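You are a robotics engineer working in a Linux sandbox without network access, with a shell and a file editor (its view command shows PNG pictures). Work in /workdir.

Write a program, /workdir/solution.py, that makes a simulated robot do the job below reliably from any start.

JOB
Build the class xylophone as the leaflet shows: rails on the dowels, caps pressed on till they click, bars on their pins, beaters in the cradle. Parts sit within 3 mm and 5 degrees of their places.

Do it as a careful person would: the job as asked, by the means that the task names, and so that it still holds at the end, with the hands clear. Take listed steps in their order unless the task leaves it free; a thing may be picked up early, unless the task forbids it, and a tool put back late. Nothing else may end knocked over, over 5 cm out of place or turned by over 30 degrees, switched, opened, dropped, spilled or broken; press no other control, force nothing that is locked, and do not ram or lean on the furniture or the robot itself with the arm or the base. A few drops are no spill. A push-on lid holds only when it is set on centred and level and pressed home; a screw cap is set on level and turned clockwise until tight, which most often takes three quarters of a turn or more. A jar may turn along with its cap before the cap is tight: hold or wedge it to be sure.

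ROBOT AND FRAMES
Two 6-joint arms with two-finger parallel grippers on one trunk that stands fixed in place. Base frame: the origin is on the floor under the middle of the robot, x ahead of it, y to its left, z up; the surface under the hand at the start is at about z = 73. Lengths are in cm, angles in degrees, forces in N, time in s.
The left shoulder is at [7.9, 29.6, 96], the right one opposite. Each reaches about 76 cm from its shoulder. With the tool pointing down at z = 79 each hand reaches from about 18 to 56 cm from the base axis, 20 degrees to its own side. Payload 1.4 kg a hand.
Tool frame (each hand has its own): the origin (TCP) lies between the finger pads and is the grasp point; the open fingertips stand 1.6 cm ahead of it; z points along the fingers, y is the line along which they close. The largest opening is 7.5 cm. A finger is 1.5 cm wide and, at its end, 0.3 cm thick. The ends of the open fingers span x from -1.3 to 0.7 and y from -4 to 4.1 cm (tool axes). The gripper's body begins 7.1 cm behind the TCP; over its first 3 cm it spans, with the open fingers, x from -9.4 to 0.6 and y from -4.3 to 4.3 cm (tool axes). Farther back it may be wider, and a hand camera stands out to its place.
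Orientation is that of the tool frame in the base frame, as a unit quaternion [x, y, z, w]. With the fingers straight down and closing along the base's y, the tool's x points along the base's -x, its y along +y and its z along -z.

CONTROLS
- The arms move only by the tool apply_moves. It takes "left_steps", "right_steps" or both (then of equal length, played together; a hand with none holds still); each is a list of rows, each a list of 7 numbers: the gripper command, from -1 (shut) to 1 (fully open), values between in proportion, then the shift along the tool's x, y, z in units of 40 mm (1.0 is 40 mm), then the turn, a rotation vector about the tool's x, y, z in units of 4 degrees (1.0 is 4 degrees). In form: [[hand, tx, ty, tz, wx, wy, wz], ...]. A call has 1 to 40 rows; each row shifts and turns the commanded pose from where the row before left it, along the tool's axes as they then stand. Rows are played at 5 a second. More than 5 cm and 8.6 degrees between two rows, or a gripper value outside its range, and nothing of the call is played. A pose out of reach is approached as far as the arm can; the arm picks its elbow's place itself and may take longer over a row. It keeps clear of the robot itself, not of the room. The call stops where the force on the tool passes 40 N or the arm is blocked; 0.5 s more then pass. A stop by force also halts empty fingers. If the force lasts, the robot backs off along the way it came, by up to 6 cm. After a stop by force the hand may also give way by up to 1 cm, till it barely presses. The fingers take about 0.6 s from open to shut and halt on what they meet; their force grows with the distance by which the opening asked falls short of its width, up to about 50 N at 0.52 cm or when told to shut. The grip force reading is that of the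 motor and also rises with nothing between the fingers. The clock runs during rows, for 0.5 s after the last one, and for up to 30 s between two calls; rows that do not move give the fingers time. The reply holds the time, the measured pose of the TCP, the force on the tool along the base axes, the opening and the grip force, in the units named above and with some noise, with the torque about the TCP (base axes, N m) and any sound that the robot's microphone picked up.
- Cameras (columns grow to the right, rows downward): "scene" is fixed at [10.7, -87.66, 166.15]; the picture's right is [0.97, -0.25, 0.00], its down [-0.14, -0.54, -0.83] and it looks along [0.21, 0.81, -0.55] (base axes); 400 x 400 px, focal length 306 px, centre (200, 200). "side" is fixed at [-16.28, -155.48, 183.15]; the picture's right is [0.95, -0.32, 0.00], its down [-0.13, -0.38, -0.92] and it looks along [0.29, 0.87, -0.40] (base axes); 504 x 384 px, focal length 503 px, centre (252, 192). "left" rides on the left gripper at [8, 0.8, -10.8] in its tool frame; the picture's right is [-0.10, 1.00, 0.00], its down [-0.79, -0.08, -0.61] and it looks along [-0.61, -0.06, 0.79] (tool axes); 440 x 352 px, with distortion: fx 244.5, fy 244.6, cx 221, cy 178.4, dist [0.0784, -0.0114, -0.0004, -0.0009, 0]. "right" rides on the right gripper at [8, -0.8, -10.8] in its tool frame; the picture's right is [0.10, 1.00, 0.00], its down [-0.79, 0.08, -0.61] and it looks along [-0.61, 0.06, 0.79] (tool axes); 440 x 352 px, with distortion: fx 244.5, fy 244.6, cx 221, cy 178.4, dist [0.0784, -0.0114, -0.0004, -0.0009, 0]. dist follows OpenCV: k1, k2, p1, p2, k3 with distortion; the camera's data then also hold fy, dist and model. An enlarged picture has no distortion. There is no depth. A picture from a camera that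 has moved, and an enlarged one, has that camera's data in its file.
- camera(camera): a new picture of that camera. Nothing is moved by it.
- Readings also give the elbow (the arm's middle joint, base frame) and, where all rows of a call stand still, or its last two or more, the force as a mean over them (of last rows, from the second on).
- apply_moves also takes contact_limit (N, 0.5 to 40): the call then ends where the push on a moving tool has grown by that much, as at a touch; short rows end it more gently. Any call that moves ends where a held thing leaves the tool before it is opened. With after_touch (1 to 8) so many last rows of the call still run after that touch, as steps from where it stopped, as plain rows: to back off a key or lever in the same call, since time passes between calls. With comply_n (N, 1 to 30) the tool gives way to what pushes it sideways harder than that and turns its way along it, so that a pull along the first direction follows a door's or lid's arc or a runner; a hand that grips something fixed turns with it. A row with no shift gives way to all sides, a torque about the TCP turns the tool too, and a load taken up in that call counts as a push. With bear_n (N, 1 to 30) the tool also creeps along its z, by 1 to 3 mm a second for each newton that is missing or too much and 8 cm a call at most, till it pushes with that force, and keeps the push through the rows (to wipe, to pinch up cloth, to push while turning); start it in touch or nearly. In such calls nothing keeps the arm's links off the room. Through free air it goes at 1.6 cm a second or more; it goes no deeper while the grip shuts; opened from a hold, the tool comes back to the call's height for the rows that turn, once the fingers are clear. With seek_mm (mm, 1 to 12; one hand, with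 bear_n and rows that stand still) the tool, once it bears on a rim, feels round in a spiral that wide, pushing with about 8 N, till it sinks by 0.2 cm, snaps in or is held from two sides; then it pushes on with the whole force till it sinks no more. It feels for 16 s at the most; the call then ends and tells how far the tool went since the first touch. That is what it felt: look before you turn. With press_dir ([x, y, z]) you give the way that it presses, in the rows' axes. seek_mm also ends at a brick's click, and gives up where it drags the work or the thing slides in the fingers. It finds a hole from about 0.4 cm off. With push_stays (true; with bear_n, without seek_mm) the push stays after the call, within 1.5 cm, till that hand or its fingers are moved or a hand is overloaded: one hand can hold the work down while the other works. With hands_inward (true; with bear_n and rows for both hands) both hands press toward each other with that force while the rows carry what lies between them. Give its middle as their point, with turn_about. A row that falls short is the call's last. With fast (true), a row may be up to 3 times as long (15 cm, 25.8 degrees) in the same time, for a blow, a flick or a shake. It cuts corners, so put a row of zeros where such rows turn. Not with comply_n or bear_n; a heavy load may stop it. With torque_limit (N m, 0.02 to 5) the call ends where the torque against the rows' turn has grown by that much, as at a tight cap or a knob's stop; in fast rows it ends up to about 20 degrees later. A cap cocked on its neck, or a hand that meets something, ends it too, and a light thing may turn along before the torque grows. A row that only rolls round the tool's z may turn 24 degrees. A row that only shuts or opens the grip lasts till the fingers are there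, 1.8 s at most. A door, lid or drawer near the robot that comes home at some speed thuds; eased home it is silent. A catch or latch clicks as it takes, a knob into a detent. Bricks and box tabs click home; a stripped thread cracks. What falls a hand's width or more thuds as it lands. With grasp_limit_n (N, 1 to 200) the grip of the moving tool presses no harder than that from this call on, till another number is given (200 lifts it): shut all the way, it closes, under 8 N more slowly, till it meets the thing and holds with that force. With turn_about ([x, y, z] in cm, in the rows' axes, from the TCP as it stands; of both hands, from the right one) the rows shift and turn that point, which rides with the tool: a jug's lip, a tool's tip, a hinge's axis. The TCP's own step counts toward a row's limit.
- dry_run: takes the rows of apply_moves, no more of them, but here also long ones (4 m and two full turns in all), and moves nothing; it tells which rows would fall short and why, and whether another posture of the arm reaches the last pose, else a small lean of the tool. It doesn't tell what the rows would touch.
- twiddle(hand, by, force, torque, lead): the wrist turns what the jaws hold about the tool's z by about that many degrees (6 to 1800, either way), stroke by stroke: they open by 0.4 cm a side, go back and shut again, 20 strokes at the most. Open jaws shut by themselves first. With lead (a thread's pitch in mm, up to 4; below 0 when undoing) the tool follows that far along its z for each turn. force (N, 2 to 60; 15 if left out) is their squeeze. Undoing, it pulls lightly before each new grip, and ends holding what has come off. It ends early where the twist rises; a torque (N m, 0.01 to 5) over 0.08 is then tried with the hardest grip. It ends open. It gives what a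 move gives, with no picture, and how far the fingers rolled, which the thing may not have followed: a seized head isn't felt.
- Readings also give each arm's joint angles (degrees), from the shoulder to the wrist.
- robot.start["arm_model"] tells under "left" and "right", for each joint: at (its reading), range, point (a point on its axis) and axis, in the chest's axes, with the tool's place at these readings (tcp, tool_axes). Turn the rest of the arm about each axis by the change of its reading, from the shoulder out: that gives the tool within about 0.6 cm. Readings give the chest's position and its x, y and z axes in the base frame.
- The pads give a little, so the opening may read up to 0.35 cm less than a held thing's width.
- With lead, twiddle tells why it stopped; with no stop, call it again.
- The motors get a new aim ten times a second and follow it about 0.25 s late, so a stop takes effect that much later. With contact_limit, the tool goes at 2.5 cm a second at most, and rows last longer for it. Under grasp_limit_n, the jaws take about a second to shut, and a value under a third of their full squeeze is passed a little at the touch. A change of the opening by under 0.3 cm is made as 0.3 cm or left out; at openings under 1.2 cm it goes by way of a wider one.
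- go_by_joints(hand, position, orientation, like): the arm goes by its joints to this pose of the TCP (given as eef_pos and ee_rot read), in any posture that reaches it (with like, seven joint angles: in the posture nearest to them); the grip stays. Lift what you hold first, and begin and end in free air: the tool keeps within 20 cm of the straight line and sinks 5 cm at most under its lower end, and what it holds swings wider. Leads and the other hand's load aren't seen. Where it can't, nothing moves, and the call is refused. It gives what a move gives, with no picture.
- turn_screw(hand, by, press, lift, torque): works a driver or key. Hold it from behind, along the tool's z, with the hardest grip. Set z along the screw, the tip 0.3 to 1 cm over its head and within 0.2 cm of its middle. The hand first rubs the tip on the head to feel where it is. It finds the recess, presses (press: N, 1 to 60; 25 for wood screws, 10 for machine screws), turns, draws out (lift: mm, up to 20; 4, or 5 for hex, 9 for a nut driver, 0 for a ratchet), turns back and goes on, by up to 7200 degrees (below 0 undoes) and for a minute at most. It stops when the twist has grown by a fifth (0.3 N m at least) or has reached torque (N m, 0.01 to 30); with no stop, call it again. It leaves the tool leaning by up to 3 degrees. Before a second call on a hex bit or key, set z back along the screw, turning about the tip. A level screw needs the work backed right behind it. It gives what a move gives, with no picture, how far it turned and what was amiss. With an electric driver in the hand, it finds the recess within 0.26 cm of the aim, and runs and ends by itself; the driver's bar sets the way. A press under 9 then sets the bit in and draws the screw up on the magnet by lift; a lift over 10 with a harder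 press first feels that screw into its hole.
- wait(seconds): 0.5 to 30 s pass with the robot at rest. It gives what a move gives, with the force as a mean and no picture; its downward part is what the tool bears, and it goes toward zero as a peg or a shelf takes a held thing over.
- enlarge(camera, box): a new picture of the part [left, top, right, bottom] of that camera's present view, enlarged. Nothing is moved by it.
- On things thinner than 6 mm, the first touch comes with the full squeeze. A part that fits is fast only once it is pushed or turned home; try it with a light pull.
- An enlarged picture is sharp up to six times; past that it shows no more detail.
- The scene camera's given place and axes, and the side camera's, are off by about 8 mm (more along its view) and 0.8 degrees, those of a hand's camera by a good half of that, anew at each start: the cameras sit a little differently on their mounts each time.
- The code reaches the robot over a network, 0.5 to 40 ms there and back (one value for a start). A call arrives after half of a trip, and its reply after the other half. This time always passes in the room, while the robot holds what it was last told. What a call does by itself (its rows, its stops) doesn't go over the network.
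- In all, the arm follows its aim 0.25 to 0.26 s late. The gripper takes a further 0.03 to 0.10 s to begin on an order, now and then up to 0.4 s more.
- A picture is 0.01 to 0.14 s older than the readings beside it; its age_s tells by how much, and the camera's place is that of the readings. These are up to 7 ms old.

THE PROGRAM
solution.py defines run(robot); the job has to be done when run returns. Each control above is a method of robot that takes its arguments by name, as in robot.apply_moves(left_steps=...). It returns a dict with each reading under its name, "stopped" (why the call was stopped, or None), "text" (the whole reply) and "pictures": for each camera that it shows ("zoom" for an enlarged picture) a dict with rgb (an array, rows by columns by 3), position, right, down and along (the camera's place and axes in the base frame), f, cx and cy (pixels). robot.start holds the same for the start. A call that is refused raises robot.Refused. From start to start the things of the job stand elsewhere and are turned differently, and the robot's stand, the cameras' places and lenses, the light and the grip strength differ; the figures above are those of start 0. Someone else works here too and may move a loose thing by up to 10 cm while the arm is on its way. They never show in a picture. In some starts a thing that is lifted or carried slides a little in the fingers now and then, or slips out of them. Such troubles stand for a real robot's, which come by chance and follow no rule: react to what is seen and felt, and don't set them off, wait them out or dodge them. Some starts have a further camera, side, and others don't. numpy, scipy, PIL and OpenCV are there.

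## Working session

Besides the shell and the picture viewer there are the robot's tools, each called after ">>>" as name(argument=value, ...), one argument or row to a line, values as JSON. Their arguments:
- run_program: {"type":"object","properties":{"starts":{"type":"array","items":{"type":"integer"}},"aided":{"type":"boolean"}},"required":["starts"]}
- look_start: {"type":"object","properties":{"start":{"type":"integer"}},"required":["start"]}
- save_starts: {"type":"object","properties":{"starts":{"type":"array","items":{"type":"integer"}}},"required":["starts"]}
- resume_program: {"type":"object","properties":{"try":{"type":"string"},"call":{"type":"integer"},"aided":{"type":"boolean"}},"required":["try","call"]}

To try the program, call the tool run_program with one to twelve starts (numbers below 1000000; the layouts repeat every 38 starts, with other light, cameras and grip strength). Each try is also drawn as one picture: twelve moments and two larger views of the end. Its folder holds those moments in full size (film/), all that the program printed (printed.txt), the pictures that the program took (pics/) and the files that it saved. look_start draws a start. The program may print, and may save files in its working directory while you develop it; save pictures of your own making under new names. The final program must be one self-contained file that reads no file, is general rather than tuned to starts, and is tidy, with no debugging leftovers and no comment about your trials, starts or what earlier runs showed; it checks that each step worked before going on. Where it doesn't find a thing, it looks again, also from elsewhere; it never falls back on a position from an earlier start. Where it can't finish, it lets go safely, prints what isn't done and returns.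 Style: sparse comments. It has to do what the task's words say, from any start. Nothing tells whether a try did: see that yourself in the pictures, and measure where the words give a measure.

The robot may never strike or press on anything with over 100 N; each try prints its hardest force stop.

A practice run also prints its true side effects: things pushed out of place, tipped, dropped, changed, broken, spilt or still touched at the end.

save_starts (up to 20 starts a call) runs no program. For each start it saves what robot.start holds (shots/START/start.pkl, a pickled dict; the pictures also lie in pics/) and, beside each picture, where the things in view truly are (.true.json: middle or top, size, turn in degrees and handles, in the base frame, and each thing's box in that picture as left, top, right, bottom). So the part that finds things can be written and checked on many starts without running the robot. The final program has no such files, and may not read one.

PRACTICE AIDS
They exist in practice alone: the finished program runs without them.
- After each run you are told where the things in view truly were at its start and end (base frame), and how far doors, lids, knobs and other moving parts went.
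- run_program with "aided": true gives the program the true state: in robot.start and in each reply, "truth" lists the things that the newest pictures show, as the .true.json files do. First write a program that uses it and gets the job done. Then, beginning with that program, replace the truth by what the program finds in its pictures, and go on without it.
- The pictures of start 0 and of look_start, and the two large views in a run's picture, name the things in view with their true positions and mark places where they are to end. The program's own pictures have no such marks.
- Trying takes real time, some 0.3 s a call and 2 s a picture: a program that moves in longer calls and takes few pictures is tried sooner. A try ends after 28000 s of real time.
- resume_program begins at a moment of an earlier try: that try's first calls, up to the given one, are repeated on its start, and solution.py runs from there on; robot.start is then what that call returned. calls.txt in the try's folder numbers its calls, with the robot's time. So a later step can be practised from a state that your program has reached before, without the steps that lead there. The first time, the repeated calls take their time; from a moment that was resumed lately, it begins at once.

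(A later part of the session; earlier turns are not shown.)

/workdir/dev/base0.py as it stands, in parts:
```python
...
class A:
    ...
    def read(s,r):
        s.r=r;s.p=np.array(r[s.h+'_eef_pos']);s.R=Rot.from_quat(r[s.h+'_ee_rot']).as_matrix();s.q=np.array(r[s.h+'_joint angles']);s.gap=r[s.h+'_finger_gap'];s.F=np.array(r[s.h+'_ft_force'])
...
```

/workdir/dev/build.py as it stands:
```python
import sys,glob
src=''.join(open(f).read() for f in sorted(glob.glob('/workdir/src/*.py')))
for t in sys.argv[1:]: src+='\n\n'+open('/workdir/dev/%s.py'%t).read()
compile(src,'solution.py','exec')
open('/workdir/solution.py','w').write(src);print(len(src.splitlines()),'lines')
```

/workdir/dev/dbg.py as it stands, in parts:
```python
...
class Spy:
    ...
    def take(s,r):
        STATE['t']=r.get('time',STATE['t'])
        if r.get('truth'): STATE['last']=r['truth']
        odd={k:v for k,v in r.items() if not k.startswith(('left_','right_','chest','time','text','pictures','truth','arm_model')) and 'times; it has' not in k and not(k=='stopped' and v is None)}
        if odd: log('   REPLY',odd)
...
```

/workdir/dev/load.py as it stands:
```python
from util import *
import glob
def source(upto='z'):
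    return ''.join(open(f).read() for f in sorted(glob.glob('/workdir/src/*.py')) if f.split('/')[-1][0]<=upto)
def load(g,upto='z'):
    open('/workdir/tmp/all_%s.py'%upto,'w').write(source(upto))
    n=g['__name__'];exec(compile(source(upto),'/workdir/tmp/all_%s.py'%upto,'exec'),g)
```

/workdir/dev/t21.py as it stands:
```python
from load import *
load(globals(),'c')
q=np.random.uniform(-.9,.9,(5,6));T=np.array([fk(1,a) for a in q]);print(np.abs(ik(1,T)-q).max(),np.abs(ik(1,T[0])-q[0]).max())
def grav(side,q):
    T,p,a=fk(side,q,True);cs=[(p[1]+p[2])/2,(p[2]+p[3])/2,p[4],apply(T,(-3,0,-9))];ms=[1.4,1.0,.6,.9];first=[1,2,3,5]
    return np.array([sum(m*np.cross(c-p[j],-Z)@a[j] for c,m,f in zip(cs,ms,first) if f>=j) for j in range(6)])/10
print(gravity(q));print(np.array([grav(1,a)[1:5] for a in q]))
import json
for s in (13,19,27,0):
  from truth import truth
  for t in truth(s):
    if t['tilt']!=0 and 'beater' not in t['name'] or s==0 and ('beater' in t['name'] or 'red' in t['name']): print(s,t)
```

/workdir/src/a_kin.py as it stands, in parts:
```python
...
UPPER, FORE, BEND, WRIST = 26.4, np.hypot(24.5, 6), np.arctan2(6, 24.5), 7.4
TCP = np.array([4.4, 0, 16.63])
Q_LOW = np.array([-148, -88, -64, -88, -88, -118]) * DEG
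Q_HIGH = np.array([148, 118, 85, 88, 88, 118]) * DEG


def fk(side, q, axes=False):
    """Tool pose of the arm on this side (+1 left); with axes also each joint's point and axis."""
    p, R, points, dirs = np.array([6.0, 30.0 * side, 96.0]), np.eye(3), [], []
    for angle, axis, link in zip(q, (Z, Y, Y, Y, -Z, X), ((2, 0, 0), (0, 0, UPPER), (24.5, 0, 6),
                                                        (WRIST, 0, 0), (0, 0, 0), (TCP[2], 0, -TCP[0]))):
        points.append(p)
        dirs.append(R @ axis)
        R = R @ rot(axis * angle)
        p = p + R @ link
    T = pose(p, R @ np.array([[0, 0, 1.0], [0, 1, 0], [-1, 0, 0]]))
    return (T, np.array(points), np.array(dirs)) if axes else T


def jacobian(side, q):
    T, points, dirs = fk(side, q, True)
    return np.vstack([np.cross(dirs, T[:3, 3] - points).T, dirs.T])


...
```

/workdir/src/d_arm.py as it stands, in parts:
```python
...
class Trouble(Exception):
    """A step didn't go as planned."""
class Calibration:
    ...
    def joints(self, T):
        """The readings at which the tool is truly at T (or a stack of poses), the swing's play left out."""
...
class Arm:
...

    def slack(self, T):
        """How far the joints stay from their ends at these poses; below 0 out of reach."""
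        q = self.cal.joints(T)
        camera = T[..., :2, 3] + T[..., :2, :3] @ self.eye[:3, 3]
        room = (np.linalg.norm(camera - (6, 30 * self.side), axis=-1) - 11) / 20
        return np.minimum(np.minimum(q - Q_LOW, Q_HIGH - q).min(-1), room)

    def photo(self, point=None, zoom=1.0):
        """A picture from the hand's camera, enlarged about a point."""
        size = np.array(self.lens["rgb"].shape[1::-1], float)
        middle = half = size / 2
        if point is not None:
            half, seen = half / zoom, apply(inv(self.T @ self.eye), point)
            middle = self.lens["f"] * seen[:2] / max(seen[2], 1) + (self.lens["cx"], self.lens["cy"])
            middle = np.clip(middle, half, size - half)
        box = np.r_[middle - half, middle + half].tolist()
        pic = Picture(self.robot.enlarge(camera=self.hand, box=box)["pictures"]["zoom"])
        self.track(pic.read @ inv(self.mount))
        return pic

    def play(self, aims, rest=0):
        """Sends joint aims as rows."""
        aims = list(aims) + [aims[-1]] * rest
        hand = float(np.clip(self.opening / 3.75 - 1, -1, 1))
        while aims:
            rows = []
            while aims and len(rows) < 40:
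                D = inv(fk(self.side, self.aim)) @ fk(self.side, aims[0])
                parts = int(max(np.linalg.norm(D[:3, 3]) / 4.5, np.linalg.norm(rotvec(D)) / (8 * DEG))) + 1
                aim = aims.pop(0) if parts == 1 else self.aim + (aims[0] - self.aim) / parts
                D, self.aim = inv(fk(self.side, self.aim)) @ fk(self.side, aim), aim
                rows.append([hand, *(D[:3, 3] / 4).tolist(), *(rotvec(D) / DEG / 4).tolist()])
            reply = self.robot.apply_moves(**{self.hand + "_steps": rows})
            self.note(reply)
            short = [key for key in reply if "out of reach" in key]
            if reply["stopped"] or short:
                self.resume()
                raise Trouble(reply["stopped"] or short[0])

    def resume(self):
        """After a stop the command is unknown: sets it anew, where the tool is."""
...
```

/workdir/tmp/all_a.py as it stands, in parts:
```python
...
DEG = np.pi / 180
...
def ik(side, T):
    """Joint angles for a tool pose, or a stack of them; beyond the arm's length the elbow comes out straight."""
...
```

```bash
cd /workdir; cat > dev/t24.py <<'E'
from load import *
load(globals(),'a')
from scipy.optimize import differential_evolution,minimize
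T,B=pickle.load(open('tmp/keep.pkl','rb'))
k=(T[:,0,3]>18)&(T[:,1,3]<10)&(T[:,1,3]>-48);T,B=T[k],B[k]
def room(T,x):
    out=[]
    for p,a,b in (((8,-.8,-10.8),19,86.7),((.6,x[0],x[1]),x[2],x[3]),((.6,-x[0],x[1]),x[2],x[3]),((x[4],x[5],x[6]),x[7],x[8]),((x[4],-x[5],x[6]),x[7],x[8]),((-9,x[9],-8),x[10],x[11]),((-9,-x[9],-8),x[10],x[11])):
        c=T[...,:3,3]+T[...,:3,:3]@p
        out.append(np.maximum(c[...,0]-a,c[...,2]-b))
    c=T[...,:3,3]+T[...,:3,:3]@(8,-.8,-10.8);out.append(np.hypot(c[...,0]-6,c[...,1]+30)-10.5)
    return np.array(out)
def f(x):
    r=room(T,x).min(0);return 30*np.minimum(np.maximum(r[B],0),2).sum()+np.minimum(np.maximum(-r[~B],0),1).sum()
s=differential_evolution(f,[(0,5),(-4,1.6),(14,21),(82,90),(0,5),(0,7),(-12,-5),(14,22),(82,92),(0,7),(14,22),(82,92)],seed=1,maxiter=80,popsize=12)
print(s.x.round(1),s.fun);r=room(T,s.x);print(B.sum(),(r.min(0)[~B]<0).sum(),(~B).sum(),np.bincount(r[:,B].argmin(0)))
for t,v in zip(T[B],r.min(0)[B]):
    if v>0.1: print(t[:3,3].round(1),'pitch %.0f yaw %.0f'%(np.arcsin(-t[2,0])/DEG,np.arctan2(-t[0,1],t[1,1])/DEG),v.round(1),(ik(-1,t)/DEG).round())
E
python3 dev/t24.py
```

```text
[ 2.2  0.8 17.7 86.4  1.1  5.9 -8.6 14.8 90.5  4.7 18.5 89.9] 517.6683241330649
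126 729 10776 [80  4  3  9  2  3  1 24]
[ 21.9 -17.3  85. ] pitch 41 yaw 2 0.4 [ 56. -28.  71.  21.  32.  47.]
[ 22.3 -39.   81. ] pitch 25 yaw -0 0.2 [-34. -17.  72.  14. -14. -32.]
[ 19.7 -38.3  84.5] pitch 5 yaw 41 0.2 [-22. -15.  59.  44.  -4. -63.]
```

```bash
cd /workdir; python3 - <<'E'
s=open('src/a_kin.py').read()
i=s.index('def fk(');j=s.index('def jacobian')
s=s[:i]+'''def fk(side, q, axes=False):
    """Tool pose of the arm on this side (+1 left), or a stack of them; with axes also each joint's point and axis."""
    p, R, points, dirs = np.array([6.0, 30.0 * side, 96.0]), np.eye(3), [], []
    for angle, axis, link in zip(np.moveaxis(q, -1, 0)[..., None, None], AXES, LINKS):
        points.append(p)
        dirs.append(R @ axis)
        along = np.outer(axis, axis)
        R = R @ (along + np.cos(angle) * (np.eye(3) - along) + np.sin(angle) * np.cross(np.eye(3), axis))
        p = p + R @ link
    T = np.zeros(q.shape[:-1] + (4, 4))
    T[..., :3, :3], T[..., :3, 3], T[..., 3, 3] = R @ np.array([Z, Y, -X]), p, 1
    return (T, np.array(points), np.array(dirs)) if axes else T


'''+s[j:]
s=s.replace("Q_HIGH = np.array([148, 118, 85, 88, 88, 118]) * DEG","""Q_HIGH = np.array([148, 118, 69, 88, 88, 118]) * DEG
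AXES = np.array([Z, Y, Y, Y, -Z, X])
LINKS = np.array([(2, 0, 0), (0, 0, UPPER), (24.5, 0, 6), (WRIST, 0, 0), (0, 0, 0), (TCP[2], 0, -TCP[0])])""")
s+='''

def slack(side, q):
    """How far (radians) the arm stays from its joints' ends and from the plate it stands on; below 0 out of reach."""
    points = np.array([(8, 0.8 * side, -10.8), (0.6, 2.2, 0.8), (0.6, -2.2, 0.8), (1, 6, -8.6), (1, -6, -8.6),
                       (-9, 4.7, -8), (-9, -4.7, -8)])
    front, top = np.array([(19.2, 87.2)] + [(17.9, 87)] * 2 + [(15.5, 91)] * 2 + [(18.7, 90.4)] * 2).T
    x, y, z = np.moveaxis(fk(side, q)[..., :3, :] @ np.c_[points, np.ones(7)].T, -2, 0)
    room = np.minimum(np.maximum(x - front, z - top).min(-1), np.hypot(x[..., 0] - 6, y[..., 0] - 30 * side) - 10.7)
    return np.minimum(np.minimum(q - Q_LOW, Q_HIGH - q).min(-1), room / 7)
'''
open('src/a_kin.py','w').write(s)
s=open('src/d_arm.py').read()
i=s.index('    def slack(self');j=s.index('    def photo(')
s=s[:i]+'''    def slack(self, T):
        return slack(self.side, self.cal.joints(T))

'''+s[j:]
s=s.replace("""            if reply["stopped"] or short:
                self.resume()
                raise Trouble(reply["stopped"] or short[0])""","""            if reply["stopped"] or short:
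                self.resume()
                raise Trouble(reply["stopped"] or f"the {self.hand} hand fell short at {reply[short[0]]}")""")
open('src/d_arm.py','w').write(s)
s=open('dev/dbg.py').read()
s=s.replace("and 'times; it has' not in k","and 'times; it has' not in k and 'joints allow' not in k and 'head pan' not in k")
open('dev/dbg.py','w').write(s)
E
python3 dev/t21.py | head -1; python3 dev/fake.py 6 9 10 8 2 17;python3 dev/build.py dbg x3
```

```text
3.1415926535897936 9.992007221626409e-16
Still running in the background as job /tmp/bash_jobs.1000/d7cf8043d34c (pid 2900).
```

>>> run_program(
  starts=[44,47],
  aided=true,
)

```text
start 44: the program ran to its end; ended at 8 s after 453 calls; force stops 0; side effects: none; picture: runs/015_start44/film.png
truly, at the start (base frame, cm): pinned felt rail middle [25.3, 4.0, 75.7], turned -90.0 degrees; pinned felt rail middle [29.3, 4.0, 75.7], turned -90.0 degrees; red note bar middle [46.7, -21.6, 74.7], turned -90.0 degrees; orange note bar middle [46.7, 34.5, 74.7], turned -90.0 degrees; yellow note bar middle [46.7, -31.4, 74.7], turned -90.0 degrees; green note bar middle [46.7, 24.7, 74.7], turned -90.0 degrees; teal note bar middle [46.7, -16.7, 74.7], turned -90.0 degrees; blue note bar middle [46.7, 39.4, 74.7], turned -90.0 degrees; purple note bar middle [46.7, -26.5, 74.7], turned -90.0 degrees; pink note bar middle [46.7, 29.6, 74.7], turned -90.0 degrees; xylophone beater middle [44.9, 44.2, 76.1], turned 91.0 degrees; xylophone beater middle [44.8, -36.2, 76.1], turned 91.0 degrees; black dowel cap middle [24.0, 29.8, 75.0], turned 171.0 degrees; black dowel cap middle [29.7, 26.1, 75.0], turned 5.0 degrees; black dowel cap middle [23.4, -16.3, 75.0], turned 7.0 degrees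; black dowel cap middle [33.6, -30.4, 75.0], turned 11.0 degrees
truly, at the end (base frame, cm): pinned felt rail middle [25.3, 4.0, 75.7], turned -90.0 degrees; pinned felt rail middle [29.3, 4.0, 75.7], turned -90.0 degrees; red note bar middle [46.7, -21.6, 74.7], turned -90.0 degrees; orange note bar middle [46.7, 34.5, 74.7], turned -90.0 degrees; yellow note bar middle [46.7, -31.4, 74.7], turned -90.0 degrees; green note bar middle [46.7, 24.7, 74.7], turned -90.0 degrees; teal note bar middle [46.7, -16.7, 74.7], turned -90.0 degrees; blue note bar middle [46.7, 39.4, 74.7], turned -90.0 degrees; purple note bar middle [46.7, -26.5, 74.7], turned -90.0 degrees; pink note bar middle [46.7, 29.6, 74.7], turned -90.0 degrees; xylophone beater middle [44.9, 44.2, 76.1], turned 91.0 degrees; xylophone beater middle [44.8, -36.2, 76.1], turned 91.0 degrees; black dowel cap middle [24.0, 29.8, 75.0], turned 171.0 degrees; black dowel cap middle [29.7, 26.1, 75.0], turned 5.0 degrees; black dowel cap middle [33.6, -30.4, 75.0], turned 11.0 degrees; xylophone work board middle [39.6, 4.0, 74.8], turned -90.0 degrees
right hand would fall short: row 23, 24, 25, 26, 27, 28, 29, 30, 31, 32, 33, 34, 35, 36, 37, 38 (row 23: the arm would meet the robot's body; short by 0.7 cm and 0.0 degrees; no clear posture reaches the last pose from here; it does with the tool turned by [0.0, 15.0, 0.0] degrees about the base axe
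right hand would fall short: row 1, 2, 3, 4, 5, 6, 7, 8, 9, 10, 11, 12, 13, 14, 15, 16, 17, 18, 19, 20, 21, 22, 23, 24, 25, 26, 27, 28, 29, 30, 31, 32, 33, 34, 35, 36, 37, 38 (row 1: the arm would meet the robot's body; short by 1.4 cm and 1.0 degrees; no clear posture reaches the last pose from her
right hand would fall short: row 17, 18, 19, 20, 21, 22, 23, 24, 25, 26, 27, 28, 29, 30, 31, 32, 33, 34, 35, 36, 37, 38 (row 17: the arm would meet the robot's body; short by 0.6 cm and 0.0 degrees; another posture of the arm reaches the last pose)

start 47: the program ran to its end; ended at 15 s after 453 calls; force stops 0; side effects: none; picture: runs/015_start47/film.png
truly, at the start (base frame, cm): pinned felt rail middle [30.3, -6.0, 75.7], turned -90.0 degrees; pinned felt rail middle [34.3, -6.0, 75.7], turned -90.0 degrees; red note bar middle [51.7, -31.6, 74.7], turned -90.0 degrees; orange note bar middle [51.7, 24.5, 74.7], turned -90.0 degrees; yellow note bar middle [51.7, -41.4, 74.7], turned -90.0 degrees; green note bar middle [51.7, 14.7, 74.7], turned -90.0 degrees; teal note bar middle [51.7, -26.7, 74.7], turned -90.0 degrees; blue note bar middle [51.7, 29.4, 74.7], turned -90.0 degrees; purple note bar middle [51.7, -36.5, 74.7], turned -90.0 degrees; pink note bar middle [51.7, 19.6, 74.7], turned -90.0 degrees; xylophone beater middle [49.9, 34.2, 76.1], turned 91.0 degrees; xylophone beater middle [49.8, -46.2, 76.1], turned 91.0 degrees; black dowel cap middle [41.6, 29.9, 75.0], turned -52.0 degrees; black dowel cap middle [42.4, 20.0, 75.0], turned -72.0 degrees; black dowel cap middle [40.4, -34.6, 75.0], turned -43.0 degrees; black dowel cap middle [35.0, -41.8, 75.0], turned 180.0 degrees
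truly, at the end (base frame, cm): pinned felt rail middle [30.3, -6.0, 75.7], turned -90.0 degrees; pinned felt rail middle [34.3, -6.0, 75.7], turned -90.0 degrees; red note bar middle [51.7, -31.6, 74.7], turned -90.0 degrees; orange note bar middle [51.7, 24.5, 74.7], turned -90.0 degrees; yellow note bar middle [51.7, -41.4, 74.7], turned -90.0 degrees; green note bar middle [51.7, 14.7, 74.7], turned -90.0 degrees; teal note bar middle [51.7, -26.7, 74.7], turned -90.0 degrees; blue note bar middle [51.7, 29.4, 74.7], turned -90.0 degrees; purple note bar middle [51.7, -36.5, 74.7], turned -90.0 degrees; pink note bar middle [51.7, 19.6, 74.7], turned -90.0 degrees; xylophone beater middle [49.9, 34.2, 76.1], turned 91.0 degrees; xylophone beater middle [49.8, -46.2, 76.1], turned 91.0 degrees; black dowel cap middle [41.6, 29.9, 75.0], turned -52.0 degrees; black dowel cap middle [42.4, 20.0, 75.0], turned -72.0 degrees; black dowel cap middle [40.4, -34.6, 75.0], turned -43.0 degrees; black dowel cap middle [35.0, -41.8, 75.0], turned 180.0 degrees
right hand would fall short: row 23, 24, 25, 26, 27, 28, 29, 30, 31, 32, 33, 34, 35, 36, 37, 38 (row 23: the arm would meet the robot's body; short by 0.6 cm and 0.0 degrees; no clear posture reaches the last pose from here; it does with the tool turned by [0.0, 15.0, 0.0] degrees about the base axe
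right hand would fall short: row 1, 2, 3, 4, 5, 6, 7, 8, 9, 10, 11, 12, 13, 14, 15, 16, 17, 18, 19, 20, 21, 22, 23, 24, 25, 26, 27, 28, 29, 30, 31, 32, 33, 34, 35, 36, 37, 38 (row 1: the arm would meet the robot's body; short by 1.5 cm and 1.0 degrees; no clear posture reaches the last pose from her
right hand would fall short: row 17, 18, 19, 20, 21, 22, 23, 24, 25, 26, 27, 28, 29, 30, 31, 32, 33, 34, 35, 36, 37, 38 (row 17: the arm would meet the robot's body; short by 0.6 cm and 0.0 degrees; another posture of the arm reaches the last pose)
```

```bash
kill -- -$(cat /tmp/bash_jobs.1000/d7cf8043d34c/pid) 2>/dev/null; sleep 1; ps aux | grep python | head; cd /workdir; wc -l src/*.py dev/*.py; cat src/a_kin.py
```

```text
agent     2907 99.3  0.0      0     0 ?        Z    22:06  14:36 [python3.13] <defunct>
agent     3071  0.0  0.0   4320  2676 ?        S    22:21   0:00 grep python
   151 src/a_kin.py
   127 src/b_model.py
   202 src/c_vision.py
   206 src/d_arm.py
   135 src/e_kit.py
    98 src/f_plan.py
    79 src/g_eyes.py
   104 src/h_job.py
    37 dev/base0.py
    46 dev/base1.py
     5 dev/build.py
    72 dev/dbg.py
    40 dev/fake.py
    27 dev/geom.py
    38 dev/kin.py
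     7 dev/load.py
    15 dev/mont.py
    10 dev/sv.py
    18 dev/t1.py
     2 dev/t10.py
    29 dev/t11.py
     9 dev/t12.py
    62 dev/t13.py
    13 dev/t14.py
    38 dev/t15.py
    26 dev/t16.py
    16 dev/t17.py
    37 dev/t18.py
    14 dev/t19.py
     6 dev/t2.py
    20 dev/t20.py
    12 dev/t21.py
    19 dev/t22.py
    22 dev/t23.py
    18 dev/t24.py
    27 dev/t3.py
     5 dev/t4.py
    22 dev/t5.py
    35 dev/t6.py
    56 dev/t7.py
    19 dev/t8.py
    18 dev/t9.py
    19 dev/truth.py
    21 dev/util.py
    13 dev/x1.py
    24 dev/x2.py
    20 dev/x3.py
    16 dev/x4.py
  2055 total
"""Builds the class xylophone: rails, caps, bars, beaters. Lengths in cm, angles in radians."""
import functools
import itertools
from collections import namedtuple

import cv2
import numpy as np
from scipy import ndimage
from scipy.linalg import block_diag
from scipy.spatial import ConvexHull
from scipy.spatial.transform import Rotation

DEG = np.pi / 180
X, Y, Z = np.eye(3)


# ---------------------------------------------------------------- poses

def rot(v):
    return cv2.Rodrigues(np.asarray(v, float))[0]


def rotvec(R):
    return Rotation.from_matrix(R[:3, :3]).as_rotvec()


def pose(p=(0, 0, 0), R=None):
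    T = np.eye(4)
    T[:3, 3] = p
    if R is not None:
        T[:3, :3] = R
    return T


def inv(T):
    return np.linalg.inv(T)


def apply(T, P):
    return np.asarray(P, float) @ T[:3, :3].T + T[:3, 3]


def flat(x, y, z, yaw=0.0):
    return pose((x, y, z), rot(Z * yaw))


def shifted(T, d):
    return pose(T[:3, 3] + d, T[:3, :3])


def nudged(T, d):
    """T shifted by d[:3] and turned about its own origin by d[3:], both in the outer axes."""
    return pose(T[:3, 3] + d[:3], rot(d[3:]) @ T[:3, :3])


def diff(A, B):
    """The d with nudged(B, d) == A."""
    return np.r_[A[:3, 3] - B[:3, 3], rotvec(A[:3, :3] @ B[:3, :3].T)]


def straight(A, B, pace=1.5):
    """Poses from A to B, without A."""
    d = diff(B, A)
    n = int(np.ceil(max(np.linalg.norm(d[:3]) / pace, np.linalg.norm(d[3:]) / (5 * DEG)) - 1e-6))
    return [nudged(A, d * (i + 1) / n) for i in range(n)]


def spread(shifts, degrees):
    """A covariance of shifts and turns."""
    return np.diag(np.r_[np.ones(3) * shifts, np.ones(3) * degrees * DEG] ** 2)


def yaw_of(T):
    return np.arctan2(T[1, 0], T[0, 0])


def wrap(a, period=2 * np.pi):
    return (a + period / 2) % period - period / 2


def unit(v):
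    return v / np.maximum(np.linalg.norm(v, axis=-1, keepdims=True), 1e-12)


def tool(p, yaw=0.0, pitch=0.0):
    """Fingers down, leaning ahead by pitch, the whole turned by yaw; they close level."""
    return pose(p, rot(Z * yaw) @ rot(-Y * pitch) @ np.diag([-1.0, 1, -1]))


# ---------------------------------------------------------------- arm kinematics

UPPER, FORE, BEND, WRIST = 26.4, np.hypot(24.5, 6), np.arctan2(6, 24.5), 7.4
TCP = np.array([4.4, 0, 16.63])
Q_LOW = np.array([-148, -88, -64, -88, -88, -118]) * DEG
Q_HIGH = np.array([148, 118, 69, 88, 88, 118]) * DEG
AXES = np.array([Z, Y, Y, Y, -Z, X])
LINKS = np.array([(2, 0, 0), (0, 0, UPPER), (24.5, 0, 6), (WRIST, 0, 0), (0, 0, 0), (TCP[2], 0, -TCP[0])])


def fk(side, q, axes=False):
    """Tool pose of the arm on this side (+1 left), or a stack of them; with axes also each joint's point and axis."""
    p, R, points, dirs = np.array([6.0, 30.0 * side, 96.0]), np.eye(3), [], []
    for angle, axis, link in zip(np.moveaxis(q, -1, 0)[..., None, None], AXES, LINKS):
        points.append(p)
        dirs.append(R @ axis)
        along = np.outer(axis, axis)
        R = R @ (along + np.cos(angle) * (np.eye(3) - along) + np.sin(angle) * np.cross(np.eye(3), axis))
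        p = p + R @ link
    T = np.zeros(q.shape[:-1] + (4, 4))
    T[..., :3, :3], T[..., :3, 3], T[..., 3, 3] = R @ np.array([Z, Y, -X]), p, 1
    return (T, np.array(points), np.array(dirs)) if axes else T


def jacobian(side, q):
    T, points, dirs = fk(side, q, True)
    return np.vstack([np.cross(dirs, T[:3, 3] - points).T, dirs.T])


def ik(side, T):
    """Joint angles for a tool pose, or a stack of them; beyond the arm's length the elbow comes out straight."""
    R = T[..., :3, :3]
    x, y, z = np.moveaxis(T[..., :3, 3] - R @ TCP - (6, 30 * side, 96), -1, 0)
    swing = np.arctan2(y, x)
    R, c, s = np.moveaxis(R, (-2, -1), (0, 1)), np.cos(swing), np.sin(swing)
    out, across, up = c * R[0] + s * R[1], c * R[1] - s * R[0], R[2]
    dip, turn = np.arctan2(-up[2], out[2]), -np.arcsin(np.clip(across[2], -1, 1))
    c, s = np.cos(dip), np.sin(dip)
    roll = np.arctan2(s * out[1] + c * up[1], np.sin(turn) * (c * out[1] - s * up[1]) + np.cos(turn) * across[1])
    r, h = np.hypot(x, y) - 2 - WRIST * c, z + WRIST * s
    bend = np.arccos(np.clip((r * r + h * h - UPPER ** 2 - FORE ** 2) / (2 * UPPER * FORE), -1, 1))
    shoulder = np.arctan2(r, h) - np.arctan2(FORE * np.sin(bend), UPPER + FORE * np.cos(bend))
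    elbow = bend - np.pi / 2 + BEND
    return np.stack([swing, shoulder, elbow, dip - shoulder - elbow, turn, roll], -1)


def gravity(q):
    """Roughly what the arm's weight does at joints 2 to 5."""
    upper, fore, dip = np.moveaxis(np.cumsum(q[..., 1:4], -1), -1, 0)
    wrist = (1.1 + 0.7 * np.cos(q[..., 4])) * np.cos(dip)
    elbow = wrist + 4.9 * np.cos(fore) + 1.2 * np.sin(fore)
    return np.stack([elbow + 8.4 * np.sin(upper), elbow, wrist, -0.7 * np.sin(dip) * np.sin(q[..., 4])], -1)


def slack(side, q):
    """How far (radians) the arm stays from its joints' ends and from the plate it stands on; below 0 out of reach."""
    points = np.array([(8, 0.8 * side, -10.8), (0.6, 2.2, 0.8), (0.6, -2.2, 0.8), (1, 6, -8.6), (1, -6, -8.6),
                       (-9, 4.7, -8), (-9, -4.7, -8)])
    front, top = np.array([(19.2, 87.2)] + [(17.9, 87)] * 2 + [(15.5, 91)] * 2 + [(18.7, 90.4)] * 2).T
    x, y, z = np.moveaxis(fk(side, q)[..., :3, :] @ np.c_[points, np.ones(7)].T, -2, 0)
    room = np.minimum(np.maximum(x - front, z - top).min(-1), np.hypot(x[..., 0] - 6, y[..., 0] - 30 * side) - 10.7)
    return np.minimum(np.minimum(q - Q_LOW, Q_HIGH - q).min(-1), room / 7)
```

```bash
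cd /workdir; cat src/b_model.py src/c_vision.py
```

```text
# ---------------------------------------------------------------- the kit's shapes
# Each part's origin is the middle of its underside. The box's x runs from its cradle to its far wall.

BARS = ("red", "orange", "yellow", "green", "teal", "blue", "purple", "pink")
COLOURS = dict(
    wood=(228, 203, 152), box=(94, 56, 17), table=(152, 157, 152), felt=(161, 25, 29), brass=(175, 135, 80),
    black=(33, 28, 19), red=(200, 42, 27), orange=(248, 140, 40), yellow=(220, 180, 17), green=(52, 168, 84),
    teal=(22, 148, 144), blue=(42, 108, 205), purple=(102, 58, 156), pink=(250, 135, 178), hand=(38, 30, 17))


class Solid:
    """A convex solid: its planes, and points along its edges with the two faces that meet there."""

    def __init__(self, corners, colour, shade=1.0):
        corners = np.asarray(corners, float)
        hull = ConvexHull(corners)
        _, first, face = np.unique(hull.equations.round(4) + 0.0, axis=0, return_index=True, return_inverse=True)
        self.planes, face = hull.equations[first], face.ravel()
        self.corners, self.colour, self.rgb = corners, colour, shade * np.array(COLOURS[colour], float)
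        self.low, self.high = corners.min(0), corners.max(0)
        self.middle = (self.low + self.high) / 2
        self.radius = np.linalg.norm(corners - self.middle, axis=1).max()
        rows = []
        for i, k in itertools.product(range(len(face)), range(3)):
            j = hull.neighbors[i, k]
            if j > i and face[j] != face[i]:
                a, b = corners[np.delete(hull.simplices[i], k)]
                length = np.linalg.norm(b - a)
                n = int(np.ceil(length / 0.12))
                along = a + (np.arange(n)[:, None] + 0.5) / n * (b - a)
                rest = np.r_[(b - a) / n, self.planes[face[i], :3], self.planes[face[j], :3]]
                rows.append(np.c_[along, np.tile(rest, (n, 1))])
        self.edges = np.vstack(rows).reshape(-1, 4, 3)


def block(xs, ys, zs, colour):
    return Solid(list(itertools.product(xs, ys, zs)), colour)


def turned(x, y, profile, colour, shade=1.0, sides=16):
    """A solid of revolution about an upright axis; profile lists (radius, z)."""
    a = np.arange(sides) * 2 * np.pi / sides
    return Solid(np.vstack([np.c_[x + r * np.cos(a), y + r * np.sin(a), z + 0 * a] for r, z in profile]), colour, shade)


def hole(x, y, z, radius, colour):
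    return turned(x, y, [(radius, z - 0.01), (radius, z + 0.004)], colour, 0.35)


def lengthwise(profile, colour):
    return Solid(turned(0, 0, profile, colour).corners[:, [2, 0, 1]], colour)


WALL_TOP, DOWEL_TOP, RAIL_TOP, FELT_TOP, PIN_TOP, BAR_TOP, CAP_TOP = 4.0, 6.2, 1.15, 1.42, 3.07, 1.1, 1.6
BOARD_THICKNESS, BAR_PITCH, PIN_PITCH, RAIL_HOLE, MIDDLE = 1.2, 3.2, 3.21, 15.72, 4.24
DOWELS = [(MIDDLE + row * (4.015 + end * 0.972), end * 15.695) for row in (1, -1) for end in (1, -1)]
NOTCHES, CRADLE_AXIS = (-5.98, -9.18), 2.65


def box_shape():
    solids = [block((-10.8, 10.8), (-16.75, 16.75), (0, 0.75), "box")]
    solids += [block(xs, (-14.7, 14.7), (0.75, WALL_TOP), "box") for xs in ((-2.35, -1.85), (10.3, 10.8))]
    solids += [turned(x, y, [(0.4, WALL_TOP), (0.4, 6.0), (0.27, DOWEL_TOP)], "wood") for x, y in DOWELS]
    for end in (1, -1):
        solids.append(block((-2.35, 10.8), (14.7 * end, 16.75 * end), (0.75, WALL_TOP), "box"))
        ys = (7.1 * end, 7.9 * end)
        solids.append(block((-10.68, -4.48), ys, (0.75, 2.1), "box"))
        for a, b, c, d in ((-10.68, -10.68, -10.08, -9.88), (-8.48, -8.28, -6.88, -6.68), (-5.28, -5.08, -4.48, -4.48)):
            profile = ((a, 2.1), (a, 2.7), (b, 3.1), (c, 3.1), (d, 2.7), (d, 2.1))
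            solids.append(Solid([(x, y, z) for x, z in profile for y in ys], "box"))
    return solids


def board_shape():
    solids = [block((-20.8, 12.2), (-42.5, 42.5), (-BOARD_THICKNESS, 0), "wood")]
    for i, j in itertools.product((1, -1), repeat=2):
        solids += [block((7.1 * i, 7.9 * i), (y * j, (y + 0.6) * j), (0, 2.4), "wood") for y in (38.9, 40.9)]
        solids.append(block((7.1 * i, 7.9 * i), (39.5 * j, 40.9 * j), (0, 1.35), "wood"))
    return solids


def rail_shape():
    solids = [block((-16.75, 16.75), (-0.9, 0.9), (0, RAIL_TOP), "wood"),
              block((-12.98, 12.98), (-0.57, 0.57), (RAIL_TOP, FELT_TOP), "felt")]
    solids += [hole(end * RAIL_HOLE, 0, RAIL_TOP, 0.47, "wood") for end in (1, -1)]
    pin = [(0.19, FELT_TOP), (0.19, 2.75), (0.1, PIN_TOP)]
    return solids + [turned((i - 3.5) * PIN_PITCH, 0, pin, "brass", sides=12) for i in range(8)]


def bar_length(i):
    return 17 - 5 * i / 7


def bar_shape(i):
    half = bar_length(i) / 2
    return [block((-half, half), (-1.24, 1.24), (0, BAR_TOP), BARS[i])] + [
        hole(end * 0.553 * half, 0, z, 0.3, BARS[i]) for end in (1, -1) for z in (BAR_TOP, 0.006)]


def cap_shape():
    return [turned(0, 0, [(0.78, 0), (0.78, 1.28), (0.52, CAP_TOP)], "black", sides=24)]


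def beater_shape():
    ball = [(1.2 * np.sin(a), 9.9 - 1.2 * np.cos(a)) for a in np.linspace(0.3, np.pi - 0.15, 10)]
    return [lengthwise([(0.55, -9.4), (0.55, 9.0)], "wood"), lengthwise(ball, "red")]


def fingertips(gap):
    """The two finger ends, in the tool's axes."""
    corners = np.array([(0.58, 0, 1.6), (0.58, 0.27, 1.6), (-0.62, 0, 1.6), (-0.62, 0.1, 1.6),
                        (0.56, 0, -1.1), (0.56, 0.77, -1.1), (-2.65, 0, -1.1), (-2.65, 0.1, -1.1)])
    return [Solid((corners + (0, gap / 2, 0)) * (1, side, 1), "black") for side in (1, -1)]


@functools.lru_cache
def hand_shade(gap, tips=True):
    """What the hand hides from its camera, with a margin."""
    solids = [block((-9.4, 1.0), (-7, 7), (-12, -5.4), "hand")]
    for side in (1, -1):
        sections = [(-1.0, 0.65, -2.7, 0.87), (-7.0, 0.85, -7.0, 3.5)]
        for a, b in ([(1.7, 0.68, -0.72, 0.37), sections[0]], sections)[not tips:]:
            solids.append(Solid([(x, side * (gap / 2 + y), z) for z, near, far, thick in (a, b)
                                 for x in (near, far) for y in (-0.08, thick)], "hand"))
    return solids


# ---------------------------------------------------------------- matching shapes to pictures

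def tone(rgb):
    """Brightness and two colour ratios as logarithms: their steps across an edge don't depend on the light."""
    r, g, b = np.moveaxis(np.log(np.asarray(rgb, np.float32) + 14), -1, 0)
    return np.stack([0.25 * (r + g) + 0.12 * b, r - g, 0.7 * (g - b)], -1)


class Picture:
    def __init__(self, data):
        self.rgb, self.f = data["rgb"], data["f"]
        self.centre = np.array([data["cx"], data["cy"]]) - 0.5
        self.size = np.array(self.rgb.shape[1::-1])
        self.read = pose(data["position"], np.array([data["right"], data["down"], data["along"]]).T)
        self.tones = tone(self.rgb)

    def project(self, P):
        """Pixels of points given in the camera's axes."""
        return self.f * P[..., :2] / np.maximum(P[..., 2:], 1e-3) + self.centre

    def rays(self, uv):
        xy = (uv - self.centre) / self.f
        return unit(np.concatenate([xy, np.ones_like(xy[..., :1])], -1))

    def inside(self, uv, margin=0):
        return ((uv >= margin) & (uv <= self.size - 1 - margin)).all(-1)


def sample(image, uv):
    uv = uv.astype(np.float32)
    return cv2.remap(image, uv[..., 0], uv[..., 1], cv2.INTER_LINEAR, borderMode=cv2.BORDER_REPLICATE)


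def cast(scene, rays):
    """Where rays from the origin first meet the scene, a list of (solids, pose): distances and the solids' numbers."""
    depth, which, k = np.full(len(rays), np.inf), np.full(len(rays), -1), 0
    for solids, T in scene:
        origin, d = inv(T)[:3, 3], rays @ T[:3, :3]
        for s in solids:
            c = s.middle - origin
            near = np.flatnonzero((d @ c) ** 2 > c @ c - s.radius ** 2)
            if len(near):
                slope, height = d[near] @ s.planes[:, :3].T, s.planes[:, :3] @ origin + s.planes[:, 3]
                t = -height / np.where(np.abs(slope) < 1e-9, 1e-9, slope)
                enter = np.where(slope < -1e-9, t, -np.inf).max(1)
                hit = (enter > 0) & (enter < np.where(slope < -1e-9, np.inf, t).min(1)) & (enter < depth[near])
                depth[near[hit]], which[near[hit]] = enter[hit], k
            k += 1
    return depth, which


def outline(pic, group, others, spacing):
    """Visible edge points of the group (poses in the camera's axes), with normals and the tone step expected there.

    The step is zero on faint edges, which only the shading shows.
    """
    rows = []
    for solids, T in group:
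        E = np.vstack([s.edges for s in solids]) @ T[:3, :3].T
        rows.append(E + np.outer([1, 0, 0, 0], T[:3, 3]))
    E = np.vstack(rows)
    facing = np.einsum("nij,nj->ni", E[:, 2:], unit(E[:, 0]))
    sharp = (E[:, 2] * E[:, 3]).sum(1) < 0.5
    crease = sharp & (facing < -0.15).all(1)
    uv = pic.project(E[:, 0])
    keep = (facing < 0).any(1) & (sharp | (facing >= 0).any(1))
    keep &= (E[:, 0, 2] > 2) & pic.inside(uv, 4)
    E, uv, crease = E[keep], uv[keep], crease[keep]
    along = pic.project(E[:, 0] + E[:, 1]) - uv
    length = np.linalg.norm(along, axis=1)
    keep = np.diff(np.floor(np.cumsum(np.minimum(length, spacing)) / spacing), prepend=0) > 0
    P, uv, crease, normal = E[keep, 0], uv[keep], crease[keep], unit(along[keep]) @ [[0, 1], [-1, 0]]
    scene = group + others
    solids = [s for body, _ in scene for s in body]
    depth, which = (a.reshape(2, -1) for a in cast(scene, pic.rays(np.vstack([uv + 0.4 * normal, uv - 0.4 * normal]))))
    depth = np.minimum(depth, 1e3)
    tones = tone([s.rgb for s in solids] + [COLOURS["table"]])
    hand = np.array([s.colour == "hand" for s in solids] + [False])
    step = tones[which[0]] - tones[which[1]]
    clear = np.linalg.norm(step, axis=1) > 0.3
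    keep = (np.abs(depth.min(0) - np.linalg.norm(P, axis=1)) < 0.1 + 3 * P[:, 2] / pic.f) & ~hand[which].any(0)
    keep &= (which < sum(len(body) for body, _ in group)).any(0)
    keep &= clear | (np.abs(depth[0] - depth[1]) > 0.6) | (crease & (which[0] == which[1]))
    return P[keep], normal[keep], (step * clear[:, None])[keep]


def edge_steps(image, uv, normal, reach, stride):
    """The image's change across each edge point, at offsets along its normal."""
    offsets = np.arange(-reach - 1, reach + 2) * stride
    image = cv2.GaussianBlur(image.astype(np.float32), (0, 0), 0.8 * stride)
    line = uv[:, None] + normal[:, None] * offsets[:, None]
    side = normal[:, None] @ [[0, 1], [-1, 0]] * 1.2 * stride
    profile = (sample(image, line - side) + sample(image, line) + sample(image, line + side)) / 3
    return profile[:, 2:] - profile[:, :-2]


def edge_scores(pic, uv, normal, step, reach, stride):
    """How well the picture shows the expected step, at offsets along each normal."""
    seen = edge_steps(pic.tones, uv, normal, reach, stride)
    size, expected = np.linalg.norm(seen, axis=-1), np.linalg.norm(step, axis=1)[:, None]
    good = np.einsum("nkc,nc->nk", seen, unit(step))
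    odd = np.sqrt(np.maximum(size ** 2 - good ** 2, 0))
    return np.where(expected > 0, np.maximum(good - 0.4 * odd, 0) / (0.2 + 0.35 * expected), 0.35 * np.tanh(size / 0.13))


def edge_places(pic, uv, normal, reach, stride):
    """For each offset, where the steepest change of colour next to it lies, to a fraction of a step."""
    size = np.linalg.norm(edge_steps(pic.rgb, uv, normal, reach + 2, stride), axis=-1)
    a, b, c = size[:, :-2], size[:, 1:-1], size[:, 2:]
    exact = np.arange(-reach - 1, reach + 2) + np.clip(0.5 * (a - c) / np.minimum(a - 2 * b + c, -1e-6), -0.6, 0.6)
    best = np.argmax([b[:, :-2], b[:, 1:-1], b[:, 2:]], 0) + np.arange(2 * reach + 1)
    return np.take_along_axis(exact, best, 1)


def lever(pic, P, normal, R, pivot):
    """Pixels along the normals per shift and turn about the pivot; R and pivot as the camera sees them."""
    g = np.c_[normal, -(normal * P[:, :2]).sum(1) / P[:, 2]] * (pic.f / P[:, 2:])
    return np.c_[g @ R, np.cross(P - pivot, g) @ R]


def nearest_edges(scores, places, expected, width):
    """Offset and score of the best peak near the expected offset, all in steps."""
    inner, places = scores[:, 1:-1], places[:, 1:-1]
    peaks = np.minimum(inner, 0.8) * (inner >= scores[:, :-2]) * (inner > scores[:, 2:])
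    best = np.arange(len(peaks)), (peaks / (1 + ((places - expected[:, None]) / width) ** 2)).argmax(1)
    return places[best], peaks[best]


class Match:
    """Moves a group of bodies rigidly about a pivot till its edges lie on those in the pictures.

    shift is the result, as for nudged; info is what the pictures alone tell about it;
    share is the part of the expected edge that was seen, and count the number of points on it.
    """

    def __init__(self, pics, camera, group, others, pivot, cov, carried=()):
        self.pics, self.view, self.group, self.others = pics, inv(camera), group, others
        self.pivot, self.carried = pose(pivot), carried
        self.shift, self.info, self.share, self.count = np.zeros(6), np.zeros((6, 6)), 0.0, 0
        self.cov = cov
        if self.search():
            for reach, stride in ((8, 2), (7, 1), (5, 1)):
                self.refine(reach, stride)

    def moved(self, T):
        return nudged(self.pivot, self.shift) @ inv(self.pivot) @ T

    def edges(self, spacing):
        group = [(s, self.view @ self.moved(T)) for s, T in self.group]
        others = [(s, self.view @ T) for s, T in self.others]
        others += [(s, self.view @ self.moved(T)) for s, T in self.carried]
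        pivot = apply(self.view, self.pivot[:3, 3] + self.shift[:3])
        for pic in self.pics:
            P, normal, step = outline(pic, group, others, spacing)
            if len(P):
                yield pic, P, normal, step, lever(pic, P, normal, self.view[:3, :3], pivot)

    def search(self):
        """Draws shifts from the prior, in narrowing rounds, and keeps the one that most edges agree with."""
        tables, levers, reach = [], [], 30
        for pic, P, normal, step, J in self.edges(7):
            spread = np.sqrt(np.einsum("ni,ij,nj->n", J, self.cov, J))
            stride = np.clip(3 * np.percentile(spread, 80) / reach, 1, 6)
            tables.append(np.minimum(edge_scores(pic, pic.project(P), normal, step, reach, stride), 0.7))
            levers.append(J / stride)
        if sum(map(len, tables)) < 8:
            return False
        thin = slice(None, None, 1 + sum(map(len, tables)) // 400)
        table, J = np.vstack(tables)[thin], np.vstack(levers)[thin]
        rng, root, rows = np.random.default_rng(0), np.linalg.cholesky(self.cov), np.arange(len(table))
        A, draws = (J @ root).astype(np.float32), rng.normal(size=(3000, 6))
        for size, blur in ((0.35, 3.0), (0.18, 2.0), (0.09, 1.2), (0.04, 0.8), (0, 0.6)):
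            soft = ndimage.gaussian_filter1d(ndimage.maximum_filter1d(table, 1 + 2 * int(blur), axis=1), blur, axis=1)
            soft[:, [0, -1]] = 0.05
            at = np.clip(np.rint(draws.astype(np.float32) @ A.T).astype(int) + reach, 0, 2 * reach)
            best = draws[np.argsort(0.002 * (draws ** 2).sum(1) - soft[rows, at].mean(1))[:20]]
            draws = np.vstack([best, np.repeat(best, 50, 0) + size * rng.normal(size=(1000, 6))])
        self.shift = root @ best[0]
        return True

    def refine(self, reach, stride):
        found = list(self.edges(4))
        if not found:
            self.info, self.share, self.count = np.zeros((6, 6)), 0.0, 0
            return
        scores = np.vstack([edge_scores(pic, pic.project(P), n, step, reach, stride) for pic, P, n, step, _ in found])
        places = np.vstack([edge_places(pic, pic.project(P), n, reach, stride) for pic, P, n, *_ in found])
        J = np.vstack([f[4] for f in found]) / stride
        blur = np.concatenate([np.hypot(0.6 * stride, 0.012 * pic.f / P[:, 2]) for pic, P, *_ in found]) / stride
        prior, d = np.linalg.inv(self.cov), np.zeros(6)
        for width in (4, 3, 2, 1.5, 1.5, 1.2):
            at, score = nearest_edges(scores, places, J @ d, width * blur[:, None] + 1)
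            miss = (at - J @ d) / blur
            weight = np.clip(score / 0.4 - 0.25, 0, 1) / (1 + (miss / width) ** 2) ** 2 / blur ** 2 / 4
            self.info = J.T @ (weight[:, None] * J)
            d = np.linalg.solve(self.info + prior, J.T @ (weight * at) - prior @ self.shift)
        self.shift = np.r_[self.shift[:3] + d[:3], rotvec(rot(d[3:]) @ rot(self.shift[3:]))]
        seen = (score > 0.15) & (np.abs(miss) < 2)
        worth = np.where(np.concatenate([f[3].any(1) for f in found]), 1, 0.3)
        self.share, self.count = seen @ worth / worth.sum(), seen @ worth
```

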